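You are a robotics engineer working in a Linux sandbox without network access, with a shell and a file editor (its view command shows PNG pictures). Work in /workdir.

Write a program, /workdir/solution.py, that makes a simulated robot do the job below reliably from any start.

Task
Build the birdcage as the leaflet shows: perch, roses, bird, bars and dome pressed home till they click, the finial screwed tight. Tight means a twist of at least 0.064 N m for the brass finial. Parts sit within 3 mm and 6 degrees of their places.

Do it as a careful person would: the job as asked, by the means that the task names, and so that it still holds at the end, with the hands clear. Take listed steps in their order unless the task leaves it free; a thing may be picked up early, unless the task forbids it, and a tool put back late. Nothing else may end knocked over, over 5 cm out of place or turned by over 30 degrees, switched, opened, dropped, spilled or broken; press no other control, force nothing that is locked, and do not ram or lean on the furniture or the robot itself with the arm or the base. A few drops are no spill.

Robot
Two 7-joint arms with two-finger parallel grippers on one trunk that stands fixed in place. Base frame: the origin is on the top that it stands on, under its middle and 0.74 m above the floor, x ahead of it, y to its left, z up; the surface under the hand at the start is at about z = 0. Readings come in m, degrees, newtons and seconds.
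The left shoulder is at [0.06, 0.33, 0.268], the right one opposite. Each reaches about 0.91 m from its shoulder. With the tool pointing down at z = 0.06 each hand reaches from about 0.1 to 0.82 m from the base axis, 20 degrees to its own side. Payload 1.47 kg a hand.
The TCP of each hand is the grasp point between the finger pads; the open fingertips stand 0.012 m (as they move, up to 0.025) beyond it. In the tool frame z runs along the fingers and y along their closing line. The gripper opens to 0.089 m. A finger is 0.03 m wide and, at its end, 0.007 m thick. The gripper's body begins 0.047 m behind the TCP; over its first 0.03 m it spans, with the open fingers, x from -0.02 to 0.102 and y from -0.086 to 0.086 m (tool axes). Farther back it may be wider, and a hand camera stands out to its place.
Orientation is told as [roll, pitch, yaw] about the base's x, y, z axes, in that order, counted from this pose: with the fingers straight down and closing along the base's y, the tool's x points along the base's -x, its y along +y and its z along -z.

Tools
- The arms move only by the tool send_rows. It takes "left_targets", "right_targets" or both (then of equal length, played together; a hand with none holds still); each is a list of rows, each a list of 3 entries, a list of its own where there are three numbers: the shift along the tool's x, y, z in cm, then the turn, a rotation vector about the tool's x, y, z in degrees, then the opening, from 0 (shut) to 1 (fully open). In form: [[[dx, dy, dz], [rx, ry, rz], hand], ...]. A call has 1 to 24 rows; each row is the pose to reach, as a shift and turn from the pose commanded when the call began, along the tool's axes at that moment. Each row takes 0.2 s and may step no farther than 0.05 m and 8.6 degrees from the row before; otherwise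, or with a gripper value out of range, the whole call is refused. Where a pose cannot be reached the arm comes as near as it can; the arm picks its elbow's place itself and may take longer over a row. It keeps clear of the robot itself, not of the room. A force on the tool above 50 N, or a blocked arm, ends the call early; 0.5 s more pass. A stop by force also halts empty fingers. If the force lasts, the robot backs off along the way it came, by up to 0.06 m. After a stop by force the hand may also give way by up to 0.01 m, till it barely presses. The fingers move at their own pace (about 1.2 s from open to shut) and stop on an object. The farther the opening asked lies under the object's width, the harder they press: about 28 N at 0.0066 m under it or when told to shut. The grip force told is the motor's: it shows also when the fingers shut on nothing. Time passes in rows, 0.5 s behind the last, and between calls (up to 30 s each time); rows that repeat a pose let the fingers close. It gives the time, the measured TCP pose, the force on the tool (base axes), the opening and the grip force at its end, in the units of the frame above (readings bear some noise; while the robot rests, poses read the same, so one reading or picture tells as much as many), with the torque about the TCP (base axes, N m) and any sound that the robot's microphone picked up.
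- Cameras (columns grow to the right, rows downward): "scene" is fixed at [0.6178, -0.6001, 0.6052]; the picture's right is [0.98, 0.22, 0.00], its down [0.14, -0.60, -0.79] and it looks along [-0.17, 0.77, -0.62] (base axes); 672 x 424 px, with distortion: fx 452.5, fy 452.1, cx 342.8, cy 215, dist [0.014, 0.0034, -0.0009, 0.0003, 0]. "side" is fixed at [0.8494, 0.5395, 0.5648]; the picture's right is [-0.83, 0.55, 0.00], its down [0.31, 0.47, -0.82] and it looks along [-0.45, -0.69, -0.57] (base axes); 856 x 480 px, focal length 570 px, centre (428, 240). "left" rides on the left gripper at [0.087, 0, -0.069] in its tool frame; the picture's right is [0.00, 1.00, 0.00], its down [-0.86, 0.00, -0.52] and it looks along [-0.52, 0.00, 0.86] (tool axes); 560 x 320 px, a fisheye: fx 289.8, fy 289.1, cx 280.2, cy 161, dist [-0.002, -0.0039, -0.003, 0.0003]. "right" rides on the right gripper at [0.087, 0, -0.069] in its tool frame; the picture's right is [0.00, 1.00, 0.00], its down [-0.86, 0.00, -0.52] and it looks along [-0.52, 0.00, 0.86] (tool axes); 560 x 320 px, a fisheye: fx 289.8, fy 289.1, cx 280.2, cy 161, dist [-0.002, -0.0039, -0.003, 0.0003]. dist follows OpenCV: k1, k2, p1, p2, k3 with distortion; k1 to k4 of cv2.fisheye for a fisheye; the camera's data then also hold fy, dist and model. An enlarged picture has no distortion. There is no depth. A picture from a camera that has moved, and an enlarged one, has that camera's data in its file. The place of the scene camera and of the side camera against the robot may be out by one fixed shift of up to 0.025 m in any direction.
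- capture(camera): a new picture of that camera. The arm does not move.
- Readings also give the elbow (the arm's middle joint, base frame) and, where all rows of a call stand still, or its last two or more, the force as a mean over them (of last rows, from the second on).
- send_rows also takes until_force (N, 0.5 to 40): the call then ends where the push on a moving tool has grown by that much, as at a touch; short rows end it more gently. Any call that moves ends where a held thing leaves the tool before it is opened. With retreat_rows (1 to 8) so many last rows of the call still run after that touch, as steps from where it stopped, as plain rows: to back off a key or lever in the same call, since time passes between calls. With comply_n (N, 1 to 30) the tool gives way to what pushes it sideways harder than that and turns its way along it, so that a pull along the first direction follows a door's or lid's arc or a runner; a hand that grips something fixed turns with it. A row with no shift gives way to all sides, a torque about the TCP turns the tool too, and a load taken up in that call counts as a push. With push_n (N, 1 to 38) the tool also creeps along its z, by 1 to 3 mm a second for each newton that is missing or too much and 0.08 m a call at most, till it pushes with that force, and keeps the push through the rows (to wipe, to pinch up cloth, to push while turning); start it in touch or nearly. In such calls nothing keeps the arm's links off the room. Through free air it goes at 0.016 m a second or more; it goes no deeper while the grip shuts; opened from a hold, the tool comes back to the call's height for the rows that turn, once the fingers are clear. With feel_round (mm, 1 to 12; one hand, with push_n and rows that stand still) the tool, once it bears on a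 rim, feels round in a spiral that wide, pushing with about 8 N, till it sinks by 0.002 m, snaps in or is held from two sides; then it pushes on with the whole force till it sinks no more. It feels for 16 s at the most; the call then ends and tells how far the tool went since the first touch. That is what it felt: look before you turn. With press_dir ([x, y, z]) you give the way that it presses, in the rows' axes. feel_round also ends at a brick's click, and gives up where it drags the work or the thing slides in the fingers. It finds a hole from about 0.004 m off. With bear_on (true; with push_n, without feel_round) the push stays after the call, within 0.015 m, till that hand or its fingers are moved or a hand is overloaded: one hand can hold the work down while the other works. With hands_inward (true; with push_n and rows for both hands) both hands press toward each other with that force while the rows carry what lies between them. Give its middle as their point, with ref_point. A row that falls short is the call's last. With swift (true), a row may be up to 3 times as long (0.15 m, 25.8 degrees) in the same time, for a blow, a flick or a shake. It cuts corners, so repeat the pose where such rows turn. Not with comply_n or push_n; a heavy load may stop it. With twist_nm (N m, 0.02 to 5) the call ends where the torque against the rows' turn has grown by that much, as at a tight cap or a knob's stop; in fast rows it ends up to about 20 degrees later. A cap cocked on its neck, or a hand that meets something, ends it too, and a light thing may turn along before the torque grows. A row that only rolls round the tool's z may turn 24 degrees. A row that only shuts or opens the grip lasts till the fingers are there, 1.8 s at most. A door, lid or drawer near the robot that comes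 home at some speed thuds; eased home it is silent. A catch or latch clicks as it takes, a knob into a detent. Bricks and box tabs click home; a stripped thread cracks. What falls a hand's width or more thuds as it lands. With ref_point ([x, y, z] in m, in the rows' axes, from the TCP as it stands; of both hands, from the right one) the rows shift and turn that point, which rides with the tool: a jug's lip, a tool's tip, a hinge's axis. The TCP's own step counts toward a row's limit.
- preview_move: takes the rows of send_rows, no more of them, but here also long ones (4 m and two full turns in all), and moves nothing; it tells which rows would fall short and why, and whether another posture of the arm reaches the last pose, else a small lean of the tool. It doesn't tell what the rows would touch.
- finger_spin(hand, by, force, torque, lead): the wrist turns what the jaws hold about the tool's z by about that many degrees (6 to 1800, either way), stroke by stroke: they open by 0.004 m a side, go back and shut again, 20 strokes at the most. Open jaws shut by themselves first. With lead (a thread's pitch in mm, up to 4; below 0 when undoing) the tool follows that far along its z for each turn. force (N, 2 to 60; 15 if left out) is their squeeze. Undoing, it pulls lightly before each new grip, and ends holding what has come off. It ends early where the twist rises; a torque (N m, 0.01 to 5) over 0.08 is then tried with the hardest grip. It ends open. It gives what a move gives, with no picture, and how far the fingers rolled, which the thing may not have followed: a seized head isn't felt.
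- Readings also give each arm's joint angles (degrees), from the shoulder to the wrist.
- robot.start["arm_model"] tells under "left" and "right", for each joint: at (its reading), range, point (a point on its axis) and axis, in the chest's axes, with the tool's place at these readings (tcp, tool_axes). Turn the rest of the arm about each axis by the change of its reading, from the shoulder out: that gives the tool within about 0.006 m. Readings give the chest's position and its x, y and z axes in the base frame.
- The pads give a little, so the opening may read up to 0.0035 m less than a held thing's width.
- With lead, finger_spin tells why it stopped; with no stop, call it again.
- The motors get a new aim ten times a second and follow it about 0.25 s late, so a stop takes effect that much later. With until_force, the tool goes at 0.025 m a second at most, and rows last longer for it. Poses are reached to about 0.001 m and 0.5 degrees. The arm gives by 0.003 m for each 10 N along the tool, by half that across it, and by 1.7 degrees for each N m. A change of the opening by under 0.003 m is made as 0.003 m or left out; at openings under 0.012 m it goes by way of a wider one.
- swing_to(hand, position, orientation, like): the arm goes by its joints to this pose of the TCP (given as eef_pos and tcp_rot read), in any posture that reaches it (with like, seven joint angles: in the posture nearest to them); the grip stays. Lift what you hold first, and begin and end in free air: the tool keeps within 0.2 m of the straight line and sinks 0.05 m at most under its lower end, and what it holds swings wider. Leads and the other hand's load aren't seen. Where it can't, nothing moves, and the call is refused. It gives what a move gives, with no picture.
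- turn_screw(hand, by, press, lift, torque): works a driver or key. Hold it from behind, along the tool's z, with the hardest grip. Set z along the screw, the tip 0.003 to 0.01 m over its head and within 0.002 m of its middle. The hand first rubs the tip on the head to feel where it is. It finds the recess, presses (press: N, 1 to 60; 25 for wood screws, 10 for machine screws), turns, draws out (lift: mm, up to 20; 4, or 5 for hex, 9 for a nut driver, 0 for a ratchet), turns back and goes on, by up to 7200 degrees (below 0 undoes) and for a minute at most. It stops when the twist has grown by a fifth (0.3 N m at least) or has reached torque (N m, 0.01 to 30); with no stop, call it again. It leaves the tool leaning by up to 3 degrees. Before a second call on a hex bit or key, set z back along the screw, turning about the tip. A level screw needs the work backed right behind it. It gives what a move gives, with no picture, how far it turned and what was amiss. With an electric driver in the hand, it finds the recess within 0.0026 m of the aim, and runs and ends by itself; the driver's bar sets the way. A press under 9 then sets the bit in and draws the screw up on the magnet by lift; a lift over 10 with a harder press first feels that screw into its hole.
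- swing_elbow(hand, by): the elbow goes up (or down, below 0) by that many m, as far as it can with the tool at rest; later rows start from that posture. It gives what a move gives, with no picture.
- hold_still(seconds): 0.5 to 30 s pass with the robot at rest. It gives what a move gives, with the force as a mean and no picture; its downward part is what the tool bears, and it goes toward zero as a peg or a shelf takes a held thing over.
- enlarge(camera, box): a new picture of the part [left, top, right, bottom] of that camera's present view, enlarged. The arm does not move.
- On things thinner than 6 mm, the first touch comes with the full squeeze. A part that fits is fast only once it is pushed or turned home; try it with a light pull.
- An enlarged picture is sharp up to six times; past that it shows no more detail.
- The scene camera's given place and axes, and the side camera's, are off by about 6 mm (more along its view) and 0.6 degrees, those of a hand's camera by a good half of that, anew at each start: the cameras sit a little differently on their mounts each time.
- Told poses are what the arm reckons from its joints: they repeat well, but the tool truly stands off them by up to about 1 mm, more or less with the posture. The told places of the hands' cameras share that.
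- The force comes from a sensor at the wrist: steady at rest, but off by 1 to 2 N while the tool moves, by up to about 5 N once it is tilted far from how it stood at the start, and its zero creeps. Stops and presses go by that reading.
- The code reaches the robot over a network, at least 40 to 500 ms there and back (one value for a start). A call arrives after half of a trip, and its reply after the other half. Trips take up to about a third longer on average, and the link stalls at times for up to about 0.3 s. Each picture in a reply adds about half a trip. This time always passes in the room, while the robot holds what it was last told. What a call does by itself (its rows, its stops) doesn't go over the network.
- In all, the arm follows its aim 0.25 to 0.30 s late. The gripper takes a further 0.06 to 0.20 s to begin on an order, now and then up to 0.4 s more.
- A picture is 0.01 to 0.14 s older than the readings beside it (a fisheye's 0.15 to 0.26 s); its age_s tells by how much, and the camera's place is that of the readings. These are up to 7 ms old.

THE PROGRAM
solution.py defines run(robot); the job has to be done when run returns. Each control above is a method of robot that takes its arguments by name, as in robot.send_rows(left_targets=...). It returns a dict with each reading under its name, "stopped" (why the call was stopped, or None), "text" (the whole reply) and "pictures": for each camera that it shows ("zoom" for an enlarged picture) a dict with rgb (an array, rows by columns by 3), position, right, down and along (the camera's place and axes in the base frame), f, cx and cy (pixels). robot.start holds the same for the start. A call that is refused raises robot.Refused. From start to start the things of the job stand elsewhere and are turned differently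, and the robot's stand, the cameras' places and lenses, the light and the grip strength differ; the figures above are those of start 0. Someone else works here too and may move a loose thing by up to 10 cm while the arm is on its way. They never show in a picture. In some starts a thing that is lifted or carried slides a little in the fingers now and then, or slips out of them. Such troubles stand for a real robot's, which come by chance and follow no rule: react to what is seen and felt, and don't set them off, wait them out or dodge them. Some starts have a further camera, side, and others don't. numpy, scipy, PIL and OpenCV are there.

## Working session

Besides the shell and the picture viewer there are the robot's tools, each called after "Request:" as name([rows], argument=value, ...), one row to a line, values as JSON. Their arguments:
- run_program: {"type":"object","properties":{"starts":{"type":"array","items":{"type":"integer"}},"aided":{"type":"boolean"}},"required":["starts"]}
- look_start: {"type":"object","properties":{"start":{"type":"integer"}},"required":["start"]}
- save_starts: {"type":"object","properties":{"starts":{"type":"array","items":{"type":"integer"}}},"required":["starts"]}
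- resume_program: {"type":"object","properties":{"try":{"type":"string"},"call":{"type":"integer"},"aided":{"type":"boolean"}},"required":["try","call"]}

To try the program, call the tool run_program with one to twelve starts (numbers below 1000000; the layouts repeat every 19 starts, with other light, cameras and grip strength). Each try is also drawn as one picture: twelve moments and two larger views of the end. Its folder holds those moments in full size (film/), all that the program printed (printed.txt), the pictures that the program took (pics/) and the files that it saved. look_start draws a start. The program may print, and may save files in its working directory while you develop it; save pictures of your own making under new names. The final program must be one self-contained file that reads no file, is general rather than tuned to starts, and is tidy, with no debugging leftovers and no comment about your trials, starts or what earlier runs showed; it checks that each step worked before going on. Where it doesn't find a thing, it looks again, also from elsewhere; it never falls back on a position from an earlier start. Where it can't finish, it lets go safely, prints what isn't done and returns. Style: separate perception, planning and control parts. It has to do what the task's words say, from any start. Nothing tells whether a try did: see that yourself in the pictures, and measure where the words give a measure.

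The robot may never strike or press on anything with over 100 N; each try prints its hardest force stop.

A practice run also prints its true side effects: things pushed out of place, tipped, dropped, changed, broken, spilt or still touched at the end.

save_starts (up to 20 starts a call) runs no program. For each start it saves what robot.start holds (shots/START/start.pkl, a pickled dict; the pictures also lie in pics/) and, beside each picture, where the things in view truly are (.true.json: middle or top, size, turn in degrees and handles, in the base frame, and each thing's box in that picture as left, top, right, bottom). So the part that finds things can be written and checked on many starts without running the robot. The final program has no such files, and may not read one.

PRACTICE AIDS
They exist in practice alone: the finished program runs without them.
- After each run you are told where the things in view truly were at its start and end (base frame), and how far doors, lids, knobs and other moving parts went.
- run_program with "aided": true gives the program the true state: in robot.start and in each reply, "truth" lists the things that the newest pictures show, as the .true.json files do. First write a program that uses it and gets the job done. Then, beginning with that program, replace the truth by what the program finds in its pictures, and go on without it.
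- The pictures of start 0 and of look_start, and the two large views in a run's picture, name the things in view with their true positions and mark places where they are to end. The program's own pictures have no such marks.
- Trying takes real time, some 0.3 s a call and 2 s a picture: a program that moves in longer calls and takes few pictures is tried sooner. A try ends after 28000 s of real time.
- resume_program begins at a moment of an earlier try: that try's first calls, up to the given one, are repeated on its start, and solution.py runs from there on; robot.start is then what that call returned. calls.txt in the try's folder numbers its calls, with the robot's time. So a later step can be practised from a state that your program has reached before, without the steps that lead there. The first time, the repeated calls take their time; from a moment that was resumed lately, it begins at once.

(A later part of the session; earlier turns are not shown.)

```bash
cd /workdir; cat src/e_planning.py
```

```text
# ======================================================================================================
# Planning, part 1: the arms, the room they have, and the ways to hold each part
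# ======================================================================================================

NO_WAY = float('inf')
GOOD_ENOUGH = 0.25        # a search doesn't go on for a saving as small as this
ROUGH = 45                # the cost of having to move a part before it can be taken properly
STAND_OFF = 45 * MM       # a hand comes in straight along its fingers from this far
EASY_POSTURES = np.radians([(50, 0, -25, 100, 0, 75, 0), (80, 0, -55, 100, 0, 75, 0), (20, 0, 5, 100, 0, 75, 0)])
LINK_RADIUS = 0.05
REARMOST = -0.13          # the x behind which no link goes: the robot stands with its back to a wall


class Arm:
    """The kinematics of one arm; side is 1 for the left one and -1 for the right one."""

    def __init__(self, model, chest, side):
        self.side = side
        self.zero = np.radians(model['at'])
        self.low, self.high = np.radians(model['range']).T + np.radians([[6], [-6]])
        self.points, self.axes = carry(chest, model['point']), np.array(model['axis']) @ chest[:3, :3].T
        self.tool = chest @ pose(axes(model['tool_axes'][2], np.array(model['tool_axes'][0])), model['tcp'])
        self.shoulder = self.points[1]
        self.roll_sense = np.sign(self.axes[6] @ self.tool[:3, 2])

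    def forward(self, joints):
        """The tool's pose, and a point on each joint's axis and that axis."""
        rotation, shift, points, directions = np.eye(3), ORIGIN, np.zeros((7, 3)), np.zeros((7, 3))
        for index, turned in enumerate(joints - self.zero):
            points[index], directions[index] = rotation @ self.points[index] + shift, rotation @ self.axes[index]
            rotation = rotation @ cv2.Rodrigues(self.axes[index] * turned)[0]
            shift = points[index] - rotation @ self.points[index]
        return pose(rotation, shift) @ self.tool, points, directions

    def solve(self, tool, joints, wrap=False):
        """Joint angles near the given ones that reach this pose, or None; with wrap the wrist may roll right round."""
        for _ in range(40):
            reached, points, directions = self.forward(joints)
            error = twist_to(reached, tool) * (1, 1, 1, 0.3, 0.3, 0.3)
            size = np.linalg.norm(error)
            if size < 0.3 * MM:
                return joints if self.low[6] <= joints[6] <= self.high[6] else None
            slopes = np.vstack([np.cross(directions, reached[:3, 3] - points).T, 0.3 * directions.T])
            joints = joints + slopes.T @ np.linalg.solve(slopes @ slopes.T + 1e-4 * np.eye(6), error * min(1, 0.15 / size))
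            roll = (joints[6] + np.pi) % (2 * np.pi) - np.pi if wrap else joints[6]
            joints = np.r_[np.clip(joints, self.low, self.high)[:6], roll]
        return None

    def rolled_towards(self, tool, joints):
        """These joint angles, with the last one set to bring the tool's x axis nearest to that of the pose."""
        wanted = self.forward(joints)[0][:3, :3].T @ tool[:3, 0]
        return np.r_[joints[:6], joints[6] + self.roll_sense * np.radians(bearing(wanted))]

    def balls(self, joints):
        """The centres of balls that together make up the arm's links."""
        tool, points, directions = self.forward(joints)
        shoulder, wrist = points[1] - self.side * 0.085 * directions[1], points[5] + self.side * 0.045 * directions[5]
        corners = [shoulder, points[3], wrist, points[5], backed(tool, 0.2)[:3, 3]]
        return np.vstack([np.linspace(a, b, count) for a, b, count in zip(corners, corners[1:], (6, 6, 2, 3))])

    def strain(self, joints):
        room = np.minimum(joints - self.low, self.high - joints)
        return 0.3 * np.sum((joints - EASY_POSTURES[0]) ** 2 * (1, 1, 1, 1, 1, 1, 0.1)) + np.sum(np.maximum(0.3 - room, 0)) * 5


def box_gap(opening, points, most=0.03):
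    """The least distance, up to most, between the gripper and points that are told in the tool's frame."""
    points = np.column_stack([points[:, 0], np.abs(points[:, 1]), points[:, 2]])
    for low, high in np.delete(gripper_boxes(opening), np.s_[4:8], axis=0):
        near = points[(points[:, 2] > low[2] - most) & (points[:, 2] < high[2] + most) & (points[:, 1] < high[1] + most)]
        outside = np.maximum(np.maximum(low - near, near - high), 0)
        most = min(most, np.sqrt(np.einsum('ij,ij->i', outside, outside).min(initial=1)))
    return most


def crowding(gap, wanted=12 * MM):
    """The cost of passing this near to something."""
    return max(wanted / gap - 1, 0) if gap > wanted / 16 else NO_WAY


class Room:
    """What a hand has to keep clear of: the surfaces, the leaflet, the things and further points."""

    def __init__(self, scene, besides=(), further=()):
        self.scene = scene
        foot, low, high = scene.leaflet
        leaflet = block((0, low, 0), (0, high, LEAFLET_HEIGHT), 6 * MM)
        leaflet[:, 0] = np.polyval(foot, leaflet[:, 1]) - leaflet[:, 2] / LEAFLET_SLOPE
        clouds = [thing.cloud for thing in scene.things(*besides)]
        self.cloud = thinned(np.vstack([leaflet, *clouds, *further]), 2.5 * MM)
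        self.tree = cKDTree(self.cloud)

    def height(self, points):
        """How far the lowest of these points is above the table or the board."""
        return np.min(points[:, 2] - self.scene.surface(points[:, :2]))

    def floor_gap(self, tool, opening):
        return self.height(carry(tool, np.vstack(gripper_solids(opening))))

    def gripper_gap(self, tool, opening):
        local = carry(inverse(tool), self.cloud)
        return box_gap(opening, local[(local[:, 2] < 0.06) & (np.abs(local[:, 1]) < 0.12) & (np.abs(local[:, 0]) < 0.15)])

    def squeeze(self, tool, *openings):
        """The cost of the tightness in which a gripper comes in to a pose and works there with these openings."""
        if min(self.floor_gap(tool, opening) for opening in openings) < 1.2 * MM:
            return NO_WAY
        cost = crowding(min(self.gripper_gap(tool, opening) for opening in openings))
        for distance in (0.02, STAND_OFF) if cost < NO_WAY else ():
            cost = max(cost, crowding(self.gripper_gap(backed(tool, distance), max(openings))))
        return cost

    def gap(self, points, most=0.1):
        return min(self.tree.query(points, distance_upper_bound=most)[0].min(), most)

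    def links_gap(self, arm, joints):
        balls = arm.balls(joints)
        return min(self.gap(balls), self.height(balls), balls[:, 0].min() - REARMOST) - LINK_RADIUS

    def sight_cost(self, point, camera):
        """The cost of the things that stand in the way of looking at a point."""
        way = np.linspace(point, camera, 40)
        return 3 * max(0.0, 1 - self.gap(way[way[:, 2] > point[2] + 0.018]) / 0.012)


@dataclass(frozen=True, eq=False)
class Grasp:
    tool: np.ndarray      # the tool's pose in the frame of the part
    width: float
    cost: float
    fits: bool            # whether the part can be fitted when it is held so
    rough: bool = False   # whether it is only good for moving the part to a free spot


def pinches(point, approach, closing, width, overlaps, offsets=(0,), cost=0.0, fits=False):
    """Grasps with the fingertips so many mm past a point and the fingers' middle so many mm beside it.

    The first overlap and the first offset are the best ones. The camera may be on either side.
    """
    approach = unit(approach)
    across = unit(np.cross(closing, approach))
    for (i, overlap), (j, offset), side in itertools.product(enumerate(overlaps), enumerate(offsets), (1, -1)):
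        centre = (np.array(point) + overlap * approach + offset * across) * MM - fingertips(width * MM) * approach
        yield Grasp(pose(axes(approach, side * across), centre), width * MM, cost + 0.5 * i + 0.4 * j, fits)


def leaning(point, width, overlaps, offsets, leans, cost=0.0):
    """Grasps across a part's z axis from its +x side, leaning by these angles towards its top."""
    return [grasp for lean in leans
            for grasp in pinches(point, turn(Y, -lean) @ -X, Y, width, overlaps, offsets, cost + abs(lean) / 40)]


def rolled(grasps, angles):
    return [replace(grasp, tool=pose(turn(Z, angle)) @ grasp.tool) for grasp in grasps for angle in angles]


TAIL = turn(Y, -32)
GRASPS = {
    perch: [*pinches((0, 0, 37), -Z, Y, 14, (14,), (0, 6), fits=True),
            *leaning((0, 0, 1.4), 18, (6, 3.5), (-6, 0, -11, 6, 11), (0, 15, -15, 30, -30)),
            *leaning((0, 0, -5), 8, (6, 4), (-12,), (0,), cost=2)],
    rose: [*pinches((0, 0, 6), -Z, Y, 31.7, (7, 6), (0, 4, 7, 9), fits=True),
           *(grasp for lean, offsets in ((8, (0, 5, -5, 9)), (16, (5, 9)))
             for grasp in pinches((0, 0, 6), turn(Y, lean) @ -Z, Y, 31.7, (7,), offsets, lean / 8, True)),
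           *pinches((0, 0, 6), -Z, Y, 31.7, (4.3,), (0, 4, 7), 15, True),
           *pinches((0, 0, -6), Z, Y, 3.8, (3.5,), (0, 6, 11))],
    bird: [*pinches((3, 0, 14.5), -Z, Y, 22, (5.5,), (0, -6, 6), fits=True),
           *rolled(leaning((0, 0, -5), 3.8, (7, 4), (-12.3,), (0,)), range(0, 360, 15)),
           *(grasp for side in (1, -1) for lean in (0, 20, -20) for grasp in pinches(
               (20, 0, 20) + 6 * TAIL[:, 0], TAIL @ turn(Z, lean) @ (side * Y), side * TAIL[:, 2], 4, (5,), (-12.5,), 3))],
    bar: [*pinches((0, 0, 96), -Z, Y, 12, (10,), fits=True),
          *(grasp for z, width, outward, cost in ((48, 6, 0, 0), (35, 6, 0, 0.4), (60, 6, 0, 0.8), (70, 6, 0, 1.2),
                                                  (24, 6, 0, 1.2), (2, 10, -9, 4), (96, 12, 9, 4))
            for lean, overlap, offset, extra in ((0, 3.5, outward, 0), (0, 2, outward, 6), (20, 2, -10.5, 5), (-20, 2, 10.5, 5),
                                                 (35, 2.3, -12.6, 5), (-35, 2.3, 12.6, 5))
            for grasp in leaning((0, 0, z), width, (overlap,), (offset,), (lean,), cost + extra))],
    ring: [*pinches((50.6, 0, 4.5), -Z, X, 19.8, (3.5,), fits=True)],
    dome: [*pinches((0, 0, 56), -Z, Y, 22, (5,), (0, 6), fits=True), *pinches((42.5, 0, 0), Z, X, 10.9, (2.5,)),
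           *rolled(leaning((40, 0, 24), 3.2, (6,), (0,), (0, 20), cost=2), [22.5])],
    finial: [*pinches((0, 0, 7.5), -Z, Y, 24, (3.5,), fits=True),
             *leaning((0, 0, 7.5), 24, (4,), (0, 8, -8), range(-75, 76, 15))],
}


def rough_grasps(thing):
    """Pinches from all sides in which the pads meet a thing at points that lie about opposite each other."""
    height = thing.middle[2] - thing.cloud[:, 2].min()
    for yaw, lean in itertools.product(range(0, 360, 15), (0, 15, -15, 30, -30, 45, 60)):
        frame = pose(turn(Z, yaw) @ turn(Y, lean) @ FINGERS_DOWN, thing.middle)
        cloud, rise = carry(inverse(frame), thing.cloud), frame[2, 0]
        offsets = np.arange(cloud[:, 0].min() - 9 * MM, cloud[:, 0].max() + 12 * MM, 6 * MM)
        for offset, clearance in itertools.product(offsets, (1.6 * MM, 6 * MM, 13 * MM)):
            tips = (height - clearance + offset * rise - 16 * MM * abs(rise)) / -frame[2, 2]
            pinched = cloud[(np.abs(cloud[:, 0] - offset) < 15 * MM) & (cloud[:, 2] < tips)]
            if len(pinched) < 10:
                continue
            low, high = pinched[:, 1].min(), pinched[:, 1].max()
            touches = np.array([pinched[np.abs(pinched[:, 1] - side) < 0.5 * MM].mean(0) for side in (low, high)])
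            askew = np.linalg.norm((touches[1] - touches[0])[::2]) / (high - low + 4 * MM)
            inside = min(tips - touches[:, 2].max(), 15 * MM - np.abs(touches[:, 0] - offset).max())
            if high - low < 0.07 and askew < 0.4 and inside > 1.5 * MM:
                tool = frame @ pose(position=(offset, (low + high) / 2, tips - fingertips(high - low)))
                cost = ROUGH + 15 * askew + 15 * MM / inside + 100 * abs(touches[:, 0].mean())
                cost += 20 * (thing.kind is rose and high - low < 0.027)      # its petals hold only across the rim
                yield Grasp(inverse(thing.place) @ tool, round(high - low, 3), cost, False, True)


# ======================================================================================================
# Planning, part 2: choosing hands, grasps, places and routes
# ======================================================================================================

@dataclass
class Pick:
    hand: 'Hand'
    grasp: Grasp
    tool: np.ndarray
    opening: float        # of the fingers while they come in


def cheapest(options, *further):
    """The least cost among (cost, option) pairs and its option, or None. Further costs are added as they are needed."""
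    queue = [(cost, index, 0, option) for index, (cost, option) in enumerate(options) if cost < NO_WAY]
    heapq.heapify(queue)
    while queue:
        cost, index, done, option = heapq.heappop(queue)
        if done == len(further):
            return cost + done * GOOD_ENOUGH, option
        cost += further[done](option) - GOOD_ENOUGH
        if cost < NO_WAY:
            heapq.heappush(queue, (cost, index, done + 1, option))
    return NO_WAY, None


def tilt_cost(tool):
    return (angle_between(tool[:3, 2], -Z) / 30) ** 2


def camera_aimed(hand, point, distance, along, fingers):
    """The tool pose at which a hand's camera looks along a direction at a point, with the fingers to one side."""
    down = axes(along, fingers)[:, 0]
    return pose(axes(along, np.cross(down, along)), point - distance * unit(along)) @ inverse(hand.eye)


@functools.lru_cache(maxsize=None)
def meeting_spots(side):
    """Costs and poses for a handover: z points from the giver to the taker, x halfway between their fingers."""
    return [(5 * height + (abs(yaw) + abs(lean)) / 60, pose(turn(Z, yaw) @ turn(Y, lean) @ axes(-side * Y, -Z), (0.46, 0, height)))
            for height, yaw, lean in itertools.product((0.1, 0.17, 0.28), (0, 30, -30), (0, -25))]


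class Planner:
    def __init__(self, scene, hands):
        self.scene, self.hands = scene, hands
        self.in_vain = []     # the poses from which parts were to be taken and were not

    def other(self, hand):
        return self.hands[self.hands[0] is hand]

    def rest(self, hand):
        side = hand.arm.side
        return fingers_down((0.42, self.scene.board[0][1, 3] + 0.42 * side, 0.3), 120 * side)

    def room_for(self, hand):
        """The room that a hand has, with the other one where it now is."""
        other = self.other(hand)
        links = other.arm.balls(other.joints)[6:, None] + ellipsoid(ORIGIN, LINK_RADIUS, count=60)
        further = [links.reshape(-1, 3), carry(other.pose, np.vstack(gripper_solids(other.opening)))]
        if other.load:
            further.append(carry(other.pose, other.load.cloud))
        return Room(self.scene, further=further)

    def posture(self, hand, tool, room):
        """The cost of reaching a pose and the joint angles for it."""
        best = NO_WAY, None
        for easy in EASY_POSTURES:
            joints = hand.arm.solve(tool, hand.arm.rolled_towards(tool, easy), wrap=True)
            if joints is not None:
                cramp = crowding(room.links_gap(hand.arm, joints), 15 * MM)
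                best = min(best, (hand.arm.strain(joints) + cramp, joints), key=lambda pair: pair[0])
                if cramp == 0:
                    break
        return best

    def stance(self, hand, tool, room, watched=None):
        """The cost of the posture in which a hand comes in to a pose, with a point in sight."""
        strain, joints = self.posture(hand, backed(tool, STAND_OFF), room)
        if joints is None or hand.arm.solve(tool, joints) is None:
            return NO_WAY
        return strain + (0 if watched is None else room.sight_cost(watched, (backed(tool, STAND_OFF) @ hand.eye)[:3, 3]))

    def viewpoint(self, hand, thing, unlike=None):
        """A pose from which a hand's camera sees a thing well, from another side than from the pose unlike."""
        room, point = Room(self.scene, [thing]), thing.middle
        options = [(2 * rise + (0 if unlike is None else 3 * max(0, heading(yaw) @ -unlike[:3, 0] - 0.2)),
                    fingers_down((*point[:2], thing.cloud[:, 2].max() + rise), yaw))
                   for rise in (0.11, 0.16, 0.23) for yaw in range(0, 360, 30)]
        return cheapest(options, lambda tool: room.sight_cost(point, (tool @ hand.eye)[:3, 3]),
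                        lambda tool: crowding(room.gripper_gap(tool, hand.opening), 0.03),
                        lambda tool: self.posture(hand, tool, room)[0])[1]

    def seating(self, hand, kind, grip, goal, width):
        """The cost of fitting a part that has the pose grip in a hand, and the tool's pose for it."""
        room, tools = Room(self.scene, [plinth]), [place @ inverse(grip) for place in kind.alike(goal)]
        clearance = carry(tools[0], np.vstack(gripper_solids(width)))[:, 2].min() - PLINTH_TOP
        return cheapest([(tilt_cost(tool) + crowding(clearance + kind.peg - kind.entry, 6 * MM), tool) for tool in tools],
                        lambda tool: room.squeeze(tool, width + 6 * MM), lambda tool: self.stance(hand, tool, room, goal[:3, 3]))

    def picking(self, thing, sequel):
        """The least cost of picking a thing up and going on from there, and the Pick for it."""
        best = self.best_pick(thing, thing.kind.alike(thing.place), GRASPS[thing.kind], sequel)
        if best[0] > ROUGH + 15 and thing.kind not in (bar, ring, dome):
            return min(best, self.best_pick(thing, [thing.place], rough_grasps(thing), lambda *_: 0), key=lambda pair: pair[0])
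        return best

    def best_pick(self, thing, places, grasps, sequel):
        room, options = Room(self.scene, [thing]), []
        for place, grasp in itertools.product(places, grasps):
            tool = place @ grasp.tool
            if tool[2, 2] < -0.3:
                cost = grasp.cost + tilt_cost(tool) + 8 * tool[2, 1] ** 2 + (0 if grasp.fits else 12)
                cost += 4 * sum(np.linalg.norm(twist_to(tried, tool) / spread(10, 25)) < 1 for tried in self.in_vain)
                options += [(cost + extra + max(0, -8 * hand.arm.side * tool[1, 3]),
                             Pick(hand, grasp, tool, round(grasp.width + 2 * slack * MM, 4)))
                            for hand in self.hands for slack, extra in ((6, 0), (4, 0.5), (2.5, 1.5))]
        return cheapest(options, lambda pick: room.squeeze(pick.tool, pick.grasp.width, pick.opening),
                        lambda pick: self.stance(pick.hand, pick.tool, room, thing.middle),
                        lambda pick: sequel(pick.hand, pick.grasp))

    def sequel(self, kind, goal):
        """A function that tells the cost of getting a part to its goal once a hand holds it by a grasp."""
        @functools.lru_cache(maxsize=None)
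        def cost_of(hand, grasp):
            grip = inverse(grasp.tool)
            if grasp.fits:
                return self.seating(hand, kind, grip, goal, grasp.width)[0]
            cost = self.handover(hand, kind, grip, grasp.width)[0] / 3
            return cost if cost < NO_WAY else 20 + self.setting_down(hand, kind, grip, grasp.width)[0]

        return cost_of

    def choosing(self, kind, sequel):
        """Of the loose things of a kind, the one that is in the way or else easiest to take, and the Pick for it if there is one."""
        things = self.scene.of_kind(kind)
        in_the_way = [thing for thing in things if thing.score > SURE and self.scene.on_plinth(thing.cloud[:, :2]).any()]
        picks = [(*self.picking(thing, sequel), thing) for thing in in_the_way or things]
        _, pick, thing = min(picks, default=(NO_WAY, None, None),
                             key=lambda option: min(option[0], 99) - 5 * option[2].score + 50 * (option[2].score < SURE))
        return thing, pick

    def still_good(self, pick, tool, thing):
        """Whether a Pick can be made with the tool at this pose in place of the planned one."""
        return (np.linalg.norm(twist_to(pick.tool, tool) / spread(8, 16)) < 1
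                and Room(self.scene, [thing]).squeeze(shifted(tool, 1.5 * MM * Z), pick.grasp.width, pick.opening) < NO_WAY)

    def withdrawal(self, hand):
        """The pose to which a hand draws back with what it has just grasped: along its fingers, or else out sideways."""
        room = Room(self.scene)
        ways = [-STAND_OFF * hand.aim[:3, 2]] + [length * (heading(yaw) + 0.2 * Z) for length in (0.04, 0.09) for yaw in range(0, 360, 10)]

        def rubbing(way):
            path = [*np.linspace(8 * MM * unit(way), way, 12), *(way + np.outer(np.linspace(0.01, 0.12, 8), Z))]
            gaps = np.array([self.gap_at(hand, shifted(hand.aim, shift), room) for shift in path])
            return np.sum(np.maximum(1 - gaps / (3 * MM), 0))

        return shifted(hand.aim, cheapest([(min(index, 1), way) for index, way in enumerate(ways)], rubbing)[1])

    def sighting(self, hand, tool):
        """Two poses from which a hand's camera sees the cage from different sides, the last being the given one."""
        room = Room(self.scene)
        pivot = pose(position=carry(tool, hand.load.place[:3, 3]))
        options = [(abs(abs(roll) - 90) / 30 + 30 * lift, shifted(pivot, lift * Z) @ pose(turn(Z, roll)) @ inverse(pivot) @ tool)
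                   for roll in (90, -90, 60, -60, 120, -120) for lift in (0, 0.03, 0.07)]
        _, other = cheapest(options, lambda post: crowding(self.gap_at(hand, post, room), 0.02) + self.posture(hand, post, room)[0])
        return [other, tool]

    def handover(self, giver, kind, grip, opening):
        """The cost of handing a part over, and the giver's pose for it and the other hand's Pick."""
        taker, room, options = self.other(giver), Room(self.scene), []
        giver_cloud = np.vstack(gripper_solids(opening))
        for place, grasp in itertools.product(kind.alike(grip, 45), [grasp for grasp in GRASPS[kind] if grasp.fits]):
            local, spread_to = place @ grasp.tool, round(grasp.width + 12 * MM, 4)
            cramp = crowding(box_gap(spread_to, carry(inverse(local), giver_cloud), 6 * MM), 6 * MM)
            if cramp < NO_WAY:
                meeting = inverse(pose(axes(Z - local[:3, 2], Z + local[:3, 2] + X / 100), place[:3, 3]))
                for cost, spot in meeting_spots(giver.arm.side):
                    options.append((grasp.cost + cramp + cost, (spot @ meeting, Pick(taker, grasp, spot @ meeting @ local, spread_to))))
        return cheapest(options, lambda option: crowding(room.gap(carry(option[0] @ grip, kind.shape.cloud)), 0.03),
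                        lambda option: room.squeeze(option[0], opening + 12 * MM) + room.squeeze(option[1].tool, option[1].opening),
                        lambda option: self.stance(giver, option[0], room) + self.stance(taker, option[1].tool, room))

    def free_spots(self, room, count=6):
        """The places on the board that lie farthest from everything."""
        spots = cells_of(TABLE)[::5, ::5].reshape(-1, 2)
        spots = spots[(self.scene.beyond_board(spots) < -0.04) & (np.abs(spots[:, 1]) < 0.3)]
        free = room.tree.query(np.insert(spots, 2, 0.03, axis=1))[0] + 0.1 * spots[:, 0]
        for _ in range(count):
            spot = spots[np.argmax(free)]
            free[np.linalg.norm(spots - spot, axis=1) < 0.08] = 0
            yield np.r_[spot, BOARD_HEIGHT]

    def setting_down(self, hand, kind, grip, opening):
        """The cost of setting a part down in a free spot, upright if may be (the bird with its peg up), and its pose there."""
        room, options, handy = Room(self.scene), [], -Z if kind is bird else Z
        for spot, (up, lift) in itertools.product(self.free_spots(room), kind.rests):
            rest = resting(kind, up, 0)
            for place in kind.alike(rest) if lift == 0 else ():
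                for yaw in range(0, 360, 30) if (place @ inverse(grip))[2, 2] < -0.3 and abs(up[2]) < 1 else (0,):
                    there = pose(turn(Z, yaw), spot) @ place
                    options.append((angle_between(up, handy) / 5 + tilt_cost(there @ inverse(grip)), there))

        def regrasp_cost(place):
            return NO_WAY if self.best_pick(Thing(kind, place), kind.alike(place), GRASPS[kind], lambda *_: 0)[1] is None else 0

        return cheapest(options, lambda place: room.squeeze(shifted(place @ inverse(grip), 4 * MM * Z), opening, opening + 8 * MM),
                        lambda place: self.stance(hand, place @ inverse(grip), room), regrasp_cost)

    def lowering(self, hand):
        """A pose over a free spot from which a hand can go straight down till its load touches."""
        room = Room(self.scene)
        options = [(rank + abs(yaw - 130) / 100, fingers_down(spot + 0.2 * Z, yaw * hand.arm.side))
                   for rank, spot in enumerate(self.free_spots(room)) for yaw in range(-50, 310, 30)]
        return cheapest(options, lambda tool: room.squeeze(shifted(tool, -0.17 * Z), hand.opening + 10 * MM),
                        lambda tool: self.posture(hand, tool, room)[0] + self.stance(hand, shifted(tool, -0.17 * Z), room))[1]

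    def tamping(self, hand, thing):
        """The pose at which a hand's shut fingers bear on the top of a fitted thing."""
        over = fingers_down((thing.kind.shape.cloud[:, 2].max() + fingertips(0)) * Z, 0)
        return self.seating(hand, thing.kind, inverse(over), thing.place, 0)[1]

    def gauging(self, hand):
        """Three poses in which a hand shows the foot of its load to the other one's camera, and that hand's pose."""
        room, watcher, side = Room(self.scene), self.other(hand), hand.arm.side
        foot = carry(hand.load.place, -hand.load.kind.peg / 2 * Z)
        options = []
        for x, y, height, yaw in itertools.product((0.47, 0.52, 0.42), (0, 0.08, -0.08), (0.09, 0.15, 0.24, 0.3), (0, 20, -20)):
            point, lean = np.array([x, y, height]), turn(Z, yaw) @ turn(X, -25 * side)
            shown = [pose(lean @ turn(Z, side * roll) @ FINGERS_DOWN, point) @ pose(position=-foot[2] * Z) for roll in (40, 140, 240)]
            options.append((4 * height + 3 * abs(y) + abs(yaw) / 60,
                            (point, shown, camera_aimed(watcher, point, 0.2, lean @ (side * Y), Z))))

        def view_cost(option):
            point, along = option[0], (option[2] @ watcher.eye)[:3, 2]
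            behind = np.linspace(point - 0.2 * along, point + along * (point[2] - BOARD_HEIGHT) / -along[2], 50)
            return min(crowding(room.gap(behind), 0.025), 2) + crowding(room.gap(point[None]), 0.04)

        def poses(option):
            return [(watcher, option[2])] + [(hand, tool) for tool in option[1]]

        return cheapest(options, view_cost,
                        lambda option: sum(crowding(room.gripper_gap(tool, who.opening), 0.025) for who, tool in poses(option)),
                        lambda option: sum(self.posture(who, tool, room)[0] for who, tool in poses(option)) / 2)[1]

    def gap_at(self, hand, tool, room):
        """The least gap round a hand and its load at a pose."""
        gaps = [room.gripper_gap(tool, hand.opening), room.floor_gap(tool, hand.opening)]
        if hand.load:
            cloud = carry(tool, hand.load.cloud)
            gaps += [room.gap(cloud, 0.03), room.height(cloud)]
        return min(gaps)

    def passable(self, hand, start, end, room):
        """Whether the arm, the gripper and the load keep clear of everything on a swing between two postures.

        The tool may go as even turns of the joints take it, in a straight line, or anywhere between the two.
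        """
        count = int(np.abs((end - start) * (3, 3, 3, 3, 2, 2, 1)).max() / 0.1) + 2
        first, last = (hand.arm.forward(joints)[0][:3, 3] for joints in (start, end))
        for joints, straight in zip(np.linspace(start, end, count), np.linspace(first, last, count)):
            tool = hand.arm.forward(joints)[0]
            aside = straight - tool[:3, 3]
            shifts = np.linspace(ORIGIN, aside, int(np.linalg.norm(aside) / 0.02 + 1.8))
            margin = 15 * MM + 0.1 * min(np.linalg.norm(straight - first), np.linalg.norm(straight - last), 0.1)
            if room.links_gap(hand.arm, joints) < MM or any(self.gap_at(hand, shifted(tool, shift), room) < margin
                                                            for shift in shifts):
                return False
        return True

    def lifts(self, hand, tool, room):
        """The heights above a pose to and from which a hand can go straight."""
        least = min(self.gap_at(hand, tool, room), 8 * MM) - MM
        free = itertools.takewhile(lambda lift: self.gap_at(hand, shifted(tool, lift * Z), room) > least,
                                   np.arange(17) * 15 * MM)
        return list(free)[::3]

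    def routes(self, hand, tool):
        """Ways to a pose, shortest first: a pose straight above the hand, one above the aim, and a posture for that."""
        room, here = self.room_for(hand), hand.aim
        starts = {rise: hand.arm.solve(shifted(here, rise * Z), hand.joints) for rise in self.lifts(hand, here, room)}
        ends = {drop: self.posture(hand, shifted(tool, drop * Z), room)[1] for drop in self.lifts(hand, tool, room)}
        for rise, drop in sorted(itertools.product(starts, ends), key=sum):
            start, end = starts[rise], ends[drop]
            if start is not None and end is not None and self.passable(hand, start, end, room):
                yield shifted(here, rise * Z), shifted(tool, drop * Z), end
```

```bash
cd /workdir; cat src/f_control.py
```

```text
# ======================================================================================================
# Control: moving, feeling and looking with one hand
# ======================================================================================================

NOMINAL_EYE = pose(axes((-0.517, 0, 0.856), Y), (0.087, 0, -0.068))


class Mishap(Exception):
    """A step didn't work out."""


class Loss(Mishap):
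    """A part has left the fingers."""


class BadGrip(Mishap):
    """A part is of no use the way it sits in the fingers."""


class Link:
    """The robot, its latest readings and what it has heard."""

    def __init__(self, robot):
        self.robot, self.readings, self.clicked = robot, robot.start, False

    def call(self, name, **arguments):
        try:
            reply = getattr(self.robot, name)(**arguments)
        except self.robot.Refused as refusal:
            raise Mishap(f'{name} was refused: {refusal}') from refusal
        if 'left_eef_pos' in reply:
            self.readings = reply
        self.clicked |= any(line.startswith('heard') and ('snap' in line or 'click' in line)
                            for line in reply['text'].splitlines())
        return reply


class Hand:
    def __init__(self, link, name):
        self.link, self.name = link, name
        start = link.robot.start
        chest = pose(np.array(start['chest axes']).T, start['chest position'])
        self.arm = Arm(start['arm_model'][name], chest, 1 if name == 'left' else -1)
        self.aim = self.pose          # the pose last commanded, which the rows count from
        self.asked = self.opening     # the opening last commanded
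        self.eye = NOMINAL_EYE        # the camera's pose in the tool's frame
        self.calibrated = False
        self.lens = self.cast = None
        self.load = None              # the thing in the fingers, with its place told in the tool's frame
        self.held_by = None           # the grasp that holds it
        self.idle_force, self.idle_torque = np.zeros(3), 0.0

    def reading(self, name):
        return self.link.readings[f'{self.name}_{name}']

    @property
    def pose(self):
        turned = Rotation.from_euler('xyz', self.reading('tcp_rot'), degrees=True).as_matrix()
        return pose(turned @ FINGERS_DOWN, self.reading('eef_pos'))

    @property
    def joints(self):
        return np.radians(self.reading('joint angles'))

    @property
    def opening(self):
        return round(max(self.reading('grip_width'), 0), 3)

    @property
    def push(self):
        """The force on the tool beyond that in free air."""
        return self.reading('ft_force') - self.idle_force

    def holds(self):
        return self.reading('grip_width') > self.asked + 1.2 * MM

    def check_load(self):
        if self.load and not self.holds():
            lost, self.load = self.load, None
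            raise Loss(f'the {lost.kind.name} slipped out of the fingers')

    def send(self, poses, **options):
        rows = []
        for target in poses:
            twist = twist_to(np.eye(4), inverse(self.aim) @ target)
            rows.append([(100 * twist[:3]).tolist(), np.degrees(twist[3:]).tolist(), min(float(self.asked / FULL_OPENING), 1)])
        return self.link.call('send_rows', **{f'{self.name}_targets': rows}, **options)

    def move(self, target, step=0.025, rest=0, **stop):
        """Goes straight to a pose. With a stop (until_force or twist_nm) it tells whether that ended the move."""
        twist = twist_to(self.aim, target)
        if np.abs(twist).max() < 1e-6 and not rest:
            return False
        count = int(max(np.linalg.norm(twist[:3]) / step, np.degrees(np.linalg.norm(twist[3:])) / 6)) + 1
        poses = [between(self.aim, target, (index + 1) / count) for index in range(count)] + [target] * rest
        for first in range(0, len(poses), 24):
            rows = poses[first:first + 24]
            stopped = self.send(rows, **stop)['stopped']
            if stopped:
                way = rows[-1][:3, 3] - self.aim[:3, 3]
                share = (self.pose[:3, 3] - self.aim[:3, 3]) @ way / (way @ way + 1e-12)
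                self.aim = between(self.aim, rows[-1], share) if 'until_force' in stop else self.pose
                self.check_load()
                if not stop:
                    raise Mishap(f'the {self.name} hand was stopped: {stopped}')
                return True
            self.aim = rows[-1]
        self.check_load()
        return False

    def shift(self, shift, **options):
        return self.move(shifted(self.aim, shift), **options)

    def swing(self, tool, joints):
        """Goes to a pose by the joints, and tells whether the robot took the order."""
        if np.abs(twist_to(self.aim, tool)).max() < 1e-6:
            return True
        angles = Rotation.from_matrix(tool[:3, :3] @ FINGERS_DOWN).as_euler('xyz', degrees=True)
        try:
            stopped = self.link.call('swing_to', hand=self.name, position=tool[:3, 3].tolist(),
                                     orientation=angles.tolist(), like=np.degrees(joints).tolist())['stopped']
        except Mishap as refusal:
            note('refused', refusal)
            return False
        self.aim = self.pose if stopped else tool
        self.check_load()
        if stopped:
            raise Mishap(f'the {self.name} arm was stopped: {stopped}')
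        return True

    def tare(self):
        self.idle_force, self.idle_torque = np.array(self.reading('ft_force')), self.reading('ft_torque')[2]

    def grip(self, opening):
        """Sets the opening, and waits for fingers that have not yet got there or met something."""
        self.asked = float(np.clip(opening, 0, FULL_OPENING))
        self.send([self.aim])
        if self.opening < self.asked - 2 * MM or self.holds() and self.reading('gripper_force') < 2:
            note('grip waits', self.asked, self.reading('grip_width'), self.reading('gripper_force'))
            self.link.call('hold_still', seconds=0.7)

    def grip_lightly(self, first):
        """Closes to an opening and then, in steps that the gripper can make, till it presses with some 10 N."""
        asked = first
        while asked > first - 14 * MM:
            self.grip(asked)
            note('grasp', asked, self.reading('grip_width'), self.reading('gripper_force'), self.push)
            if self.reading('gripper_force') > 6.5:
                break
            asked = min(asked - 3.05 * MM, self.reading('grip_width') - 4.6 * MM)

    def grasp(self, kind, grasp):
        """Makes a grasp where the hand is; a light one on a rose's paper petals."""
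        opening = self.asked
        if kind is rose and grasp.width > 6 * MM:
            self.grip_lightly(grasp.width + (2 if grasp.rough else -2) * MM)
        else:
            self.grip(0)
            note('grasp', 0, self.reading('grip_width'), self.reading('gripper_force'), self.push)
        if not self.holds() or not grasp.rough and abs(self.opening - grasp.width) > max(3.5 * MM, 0.18 * grasp.width):
            self.grip(opening)
            raise Mishap(f'the fingers did not close on the {kind.name}')
        planned = inverse(self.pose) @ self.aim
        centred = shifted(planned, -carry(planned, fingertips(grasp.width) * Z)[1] * Y)
        self.load, self.held_by = Thing(kind, centred @ inverse(grasp.tool)), grasp

    def let_go(self, slack):
        self.load = None
        self.grip(self.opening + 2 * slack)

    def leave(self, slack, distance=STAND_OFF):
        """Lets go and backs off along the fingers."""
        self.let_go(slack)
        self.move(backed(self.aim, distance), step=0.01)

    def press(self, most_force, lowest):
        """Pushes straight down, step by step, till a click, a force or a height."""
        line = self.pose
        inward = unit((self.arm.shoulder - line[:3, 3]) * (1, 1, 0))
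        for _ in range(45):
            if self.link.clicked or self.push[2] > most_force or self.pose[2, 3] < lowest:
                break
            # Under load the arm yields away from its shoulder; each step makes up for that.
            step = 0.6 * twist_to(self.pose, line)
            step[:3] += 0.15 * MM * self.push + 0.5 * MM * inward * (self.push[2] > 2)
            step[2] = -MM
            self.move(twisted(self.aim, step, self.aim[:3, 3]), rest=1)
            note('press', self.push, twist_to(line, self.pose) * np.r_[[1000] * 3, [57.3] * 3])
        self.relax()

    def relax(self):
        self.move(self.pose, step=2 * MM)

    def roll(self, angle, axis, **stop):
        """Turns the tool clockwise, seen from above, about an upright axis. Tells whether a stop ended that."""
        count = int(abs(angle) / 100) + 1
        return any(self.move(twisted(self.aim, np.r_[ORIGIN, -np.radians(angle / count) * Z], axis), **stop) for _ in range(count))

    def tighten(self, axis, torque):
        """Turns in small steps, and tells whether two of them running met this torque."""
        met = 0
        for _ in range(30):
            self.roll(2.5, axis)
            met = met + 1 if self.reading('ft_torque')[2] - self.idle_torque > torque else 0
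            note('tighten', str(self.reading('ft_torque')), self.push, self.pose[:3, 3])
            if met == 2:
                break
        return met == 2

    def view(self, reply):
        data = next(iter(reply['pictures'].values()))
        if self.cast is None:
            self.cast = board_hue(data['rgb'])
        picture = Picture(data, board_hue(data['rgb'], self.cast))
        view = View(picture, self.pose @ self.eye, np.zeros(picture.size[::-1], np.uint8))
        return view.behind(gripper_solids(self.opening)[:8], self.pose, (0.5 if self.calibrated else 6) * MM)

    def look(self):
        """The whole picture of this hand's camera, taken once the arms are at rest."""
        self.link.call('hold_still', seconds=0.5)
        view = self.view(self.link.call('capture', camera=self.name))
        self.lens = view.picture
        return view

    def enlarge(self, centre, half):
        half = np.clip(half, self.lens.size[0] / 12, self.lens.size[1] / 2 - 1)
        centre = np.clip(centre, half, self.lens.size - half)
        return self.view(self.link.call('enlarge', camera=self.name, box=np.r_[centre - half, centre + half].tolist()))

    def look_at(self, point, size):
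        """An enlarged picture of what lies round a point, taken once the arms are at rest."""
        self.link.call('hold_still', seconds=0.5)
        local = carry(inverse(self.pose @ self.eye), point)
        return self.enlarge(self.lens.project(local[None])[0], self.lens.focal[0] * size / 2 / np.linalg.norm(local))
```

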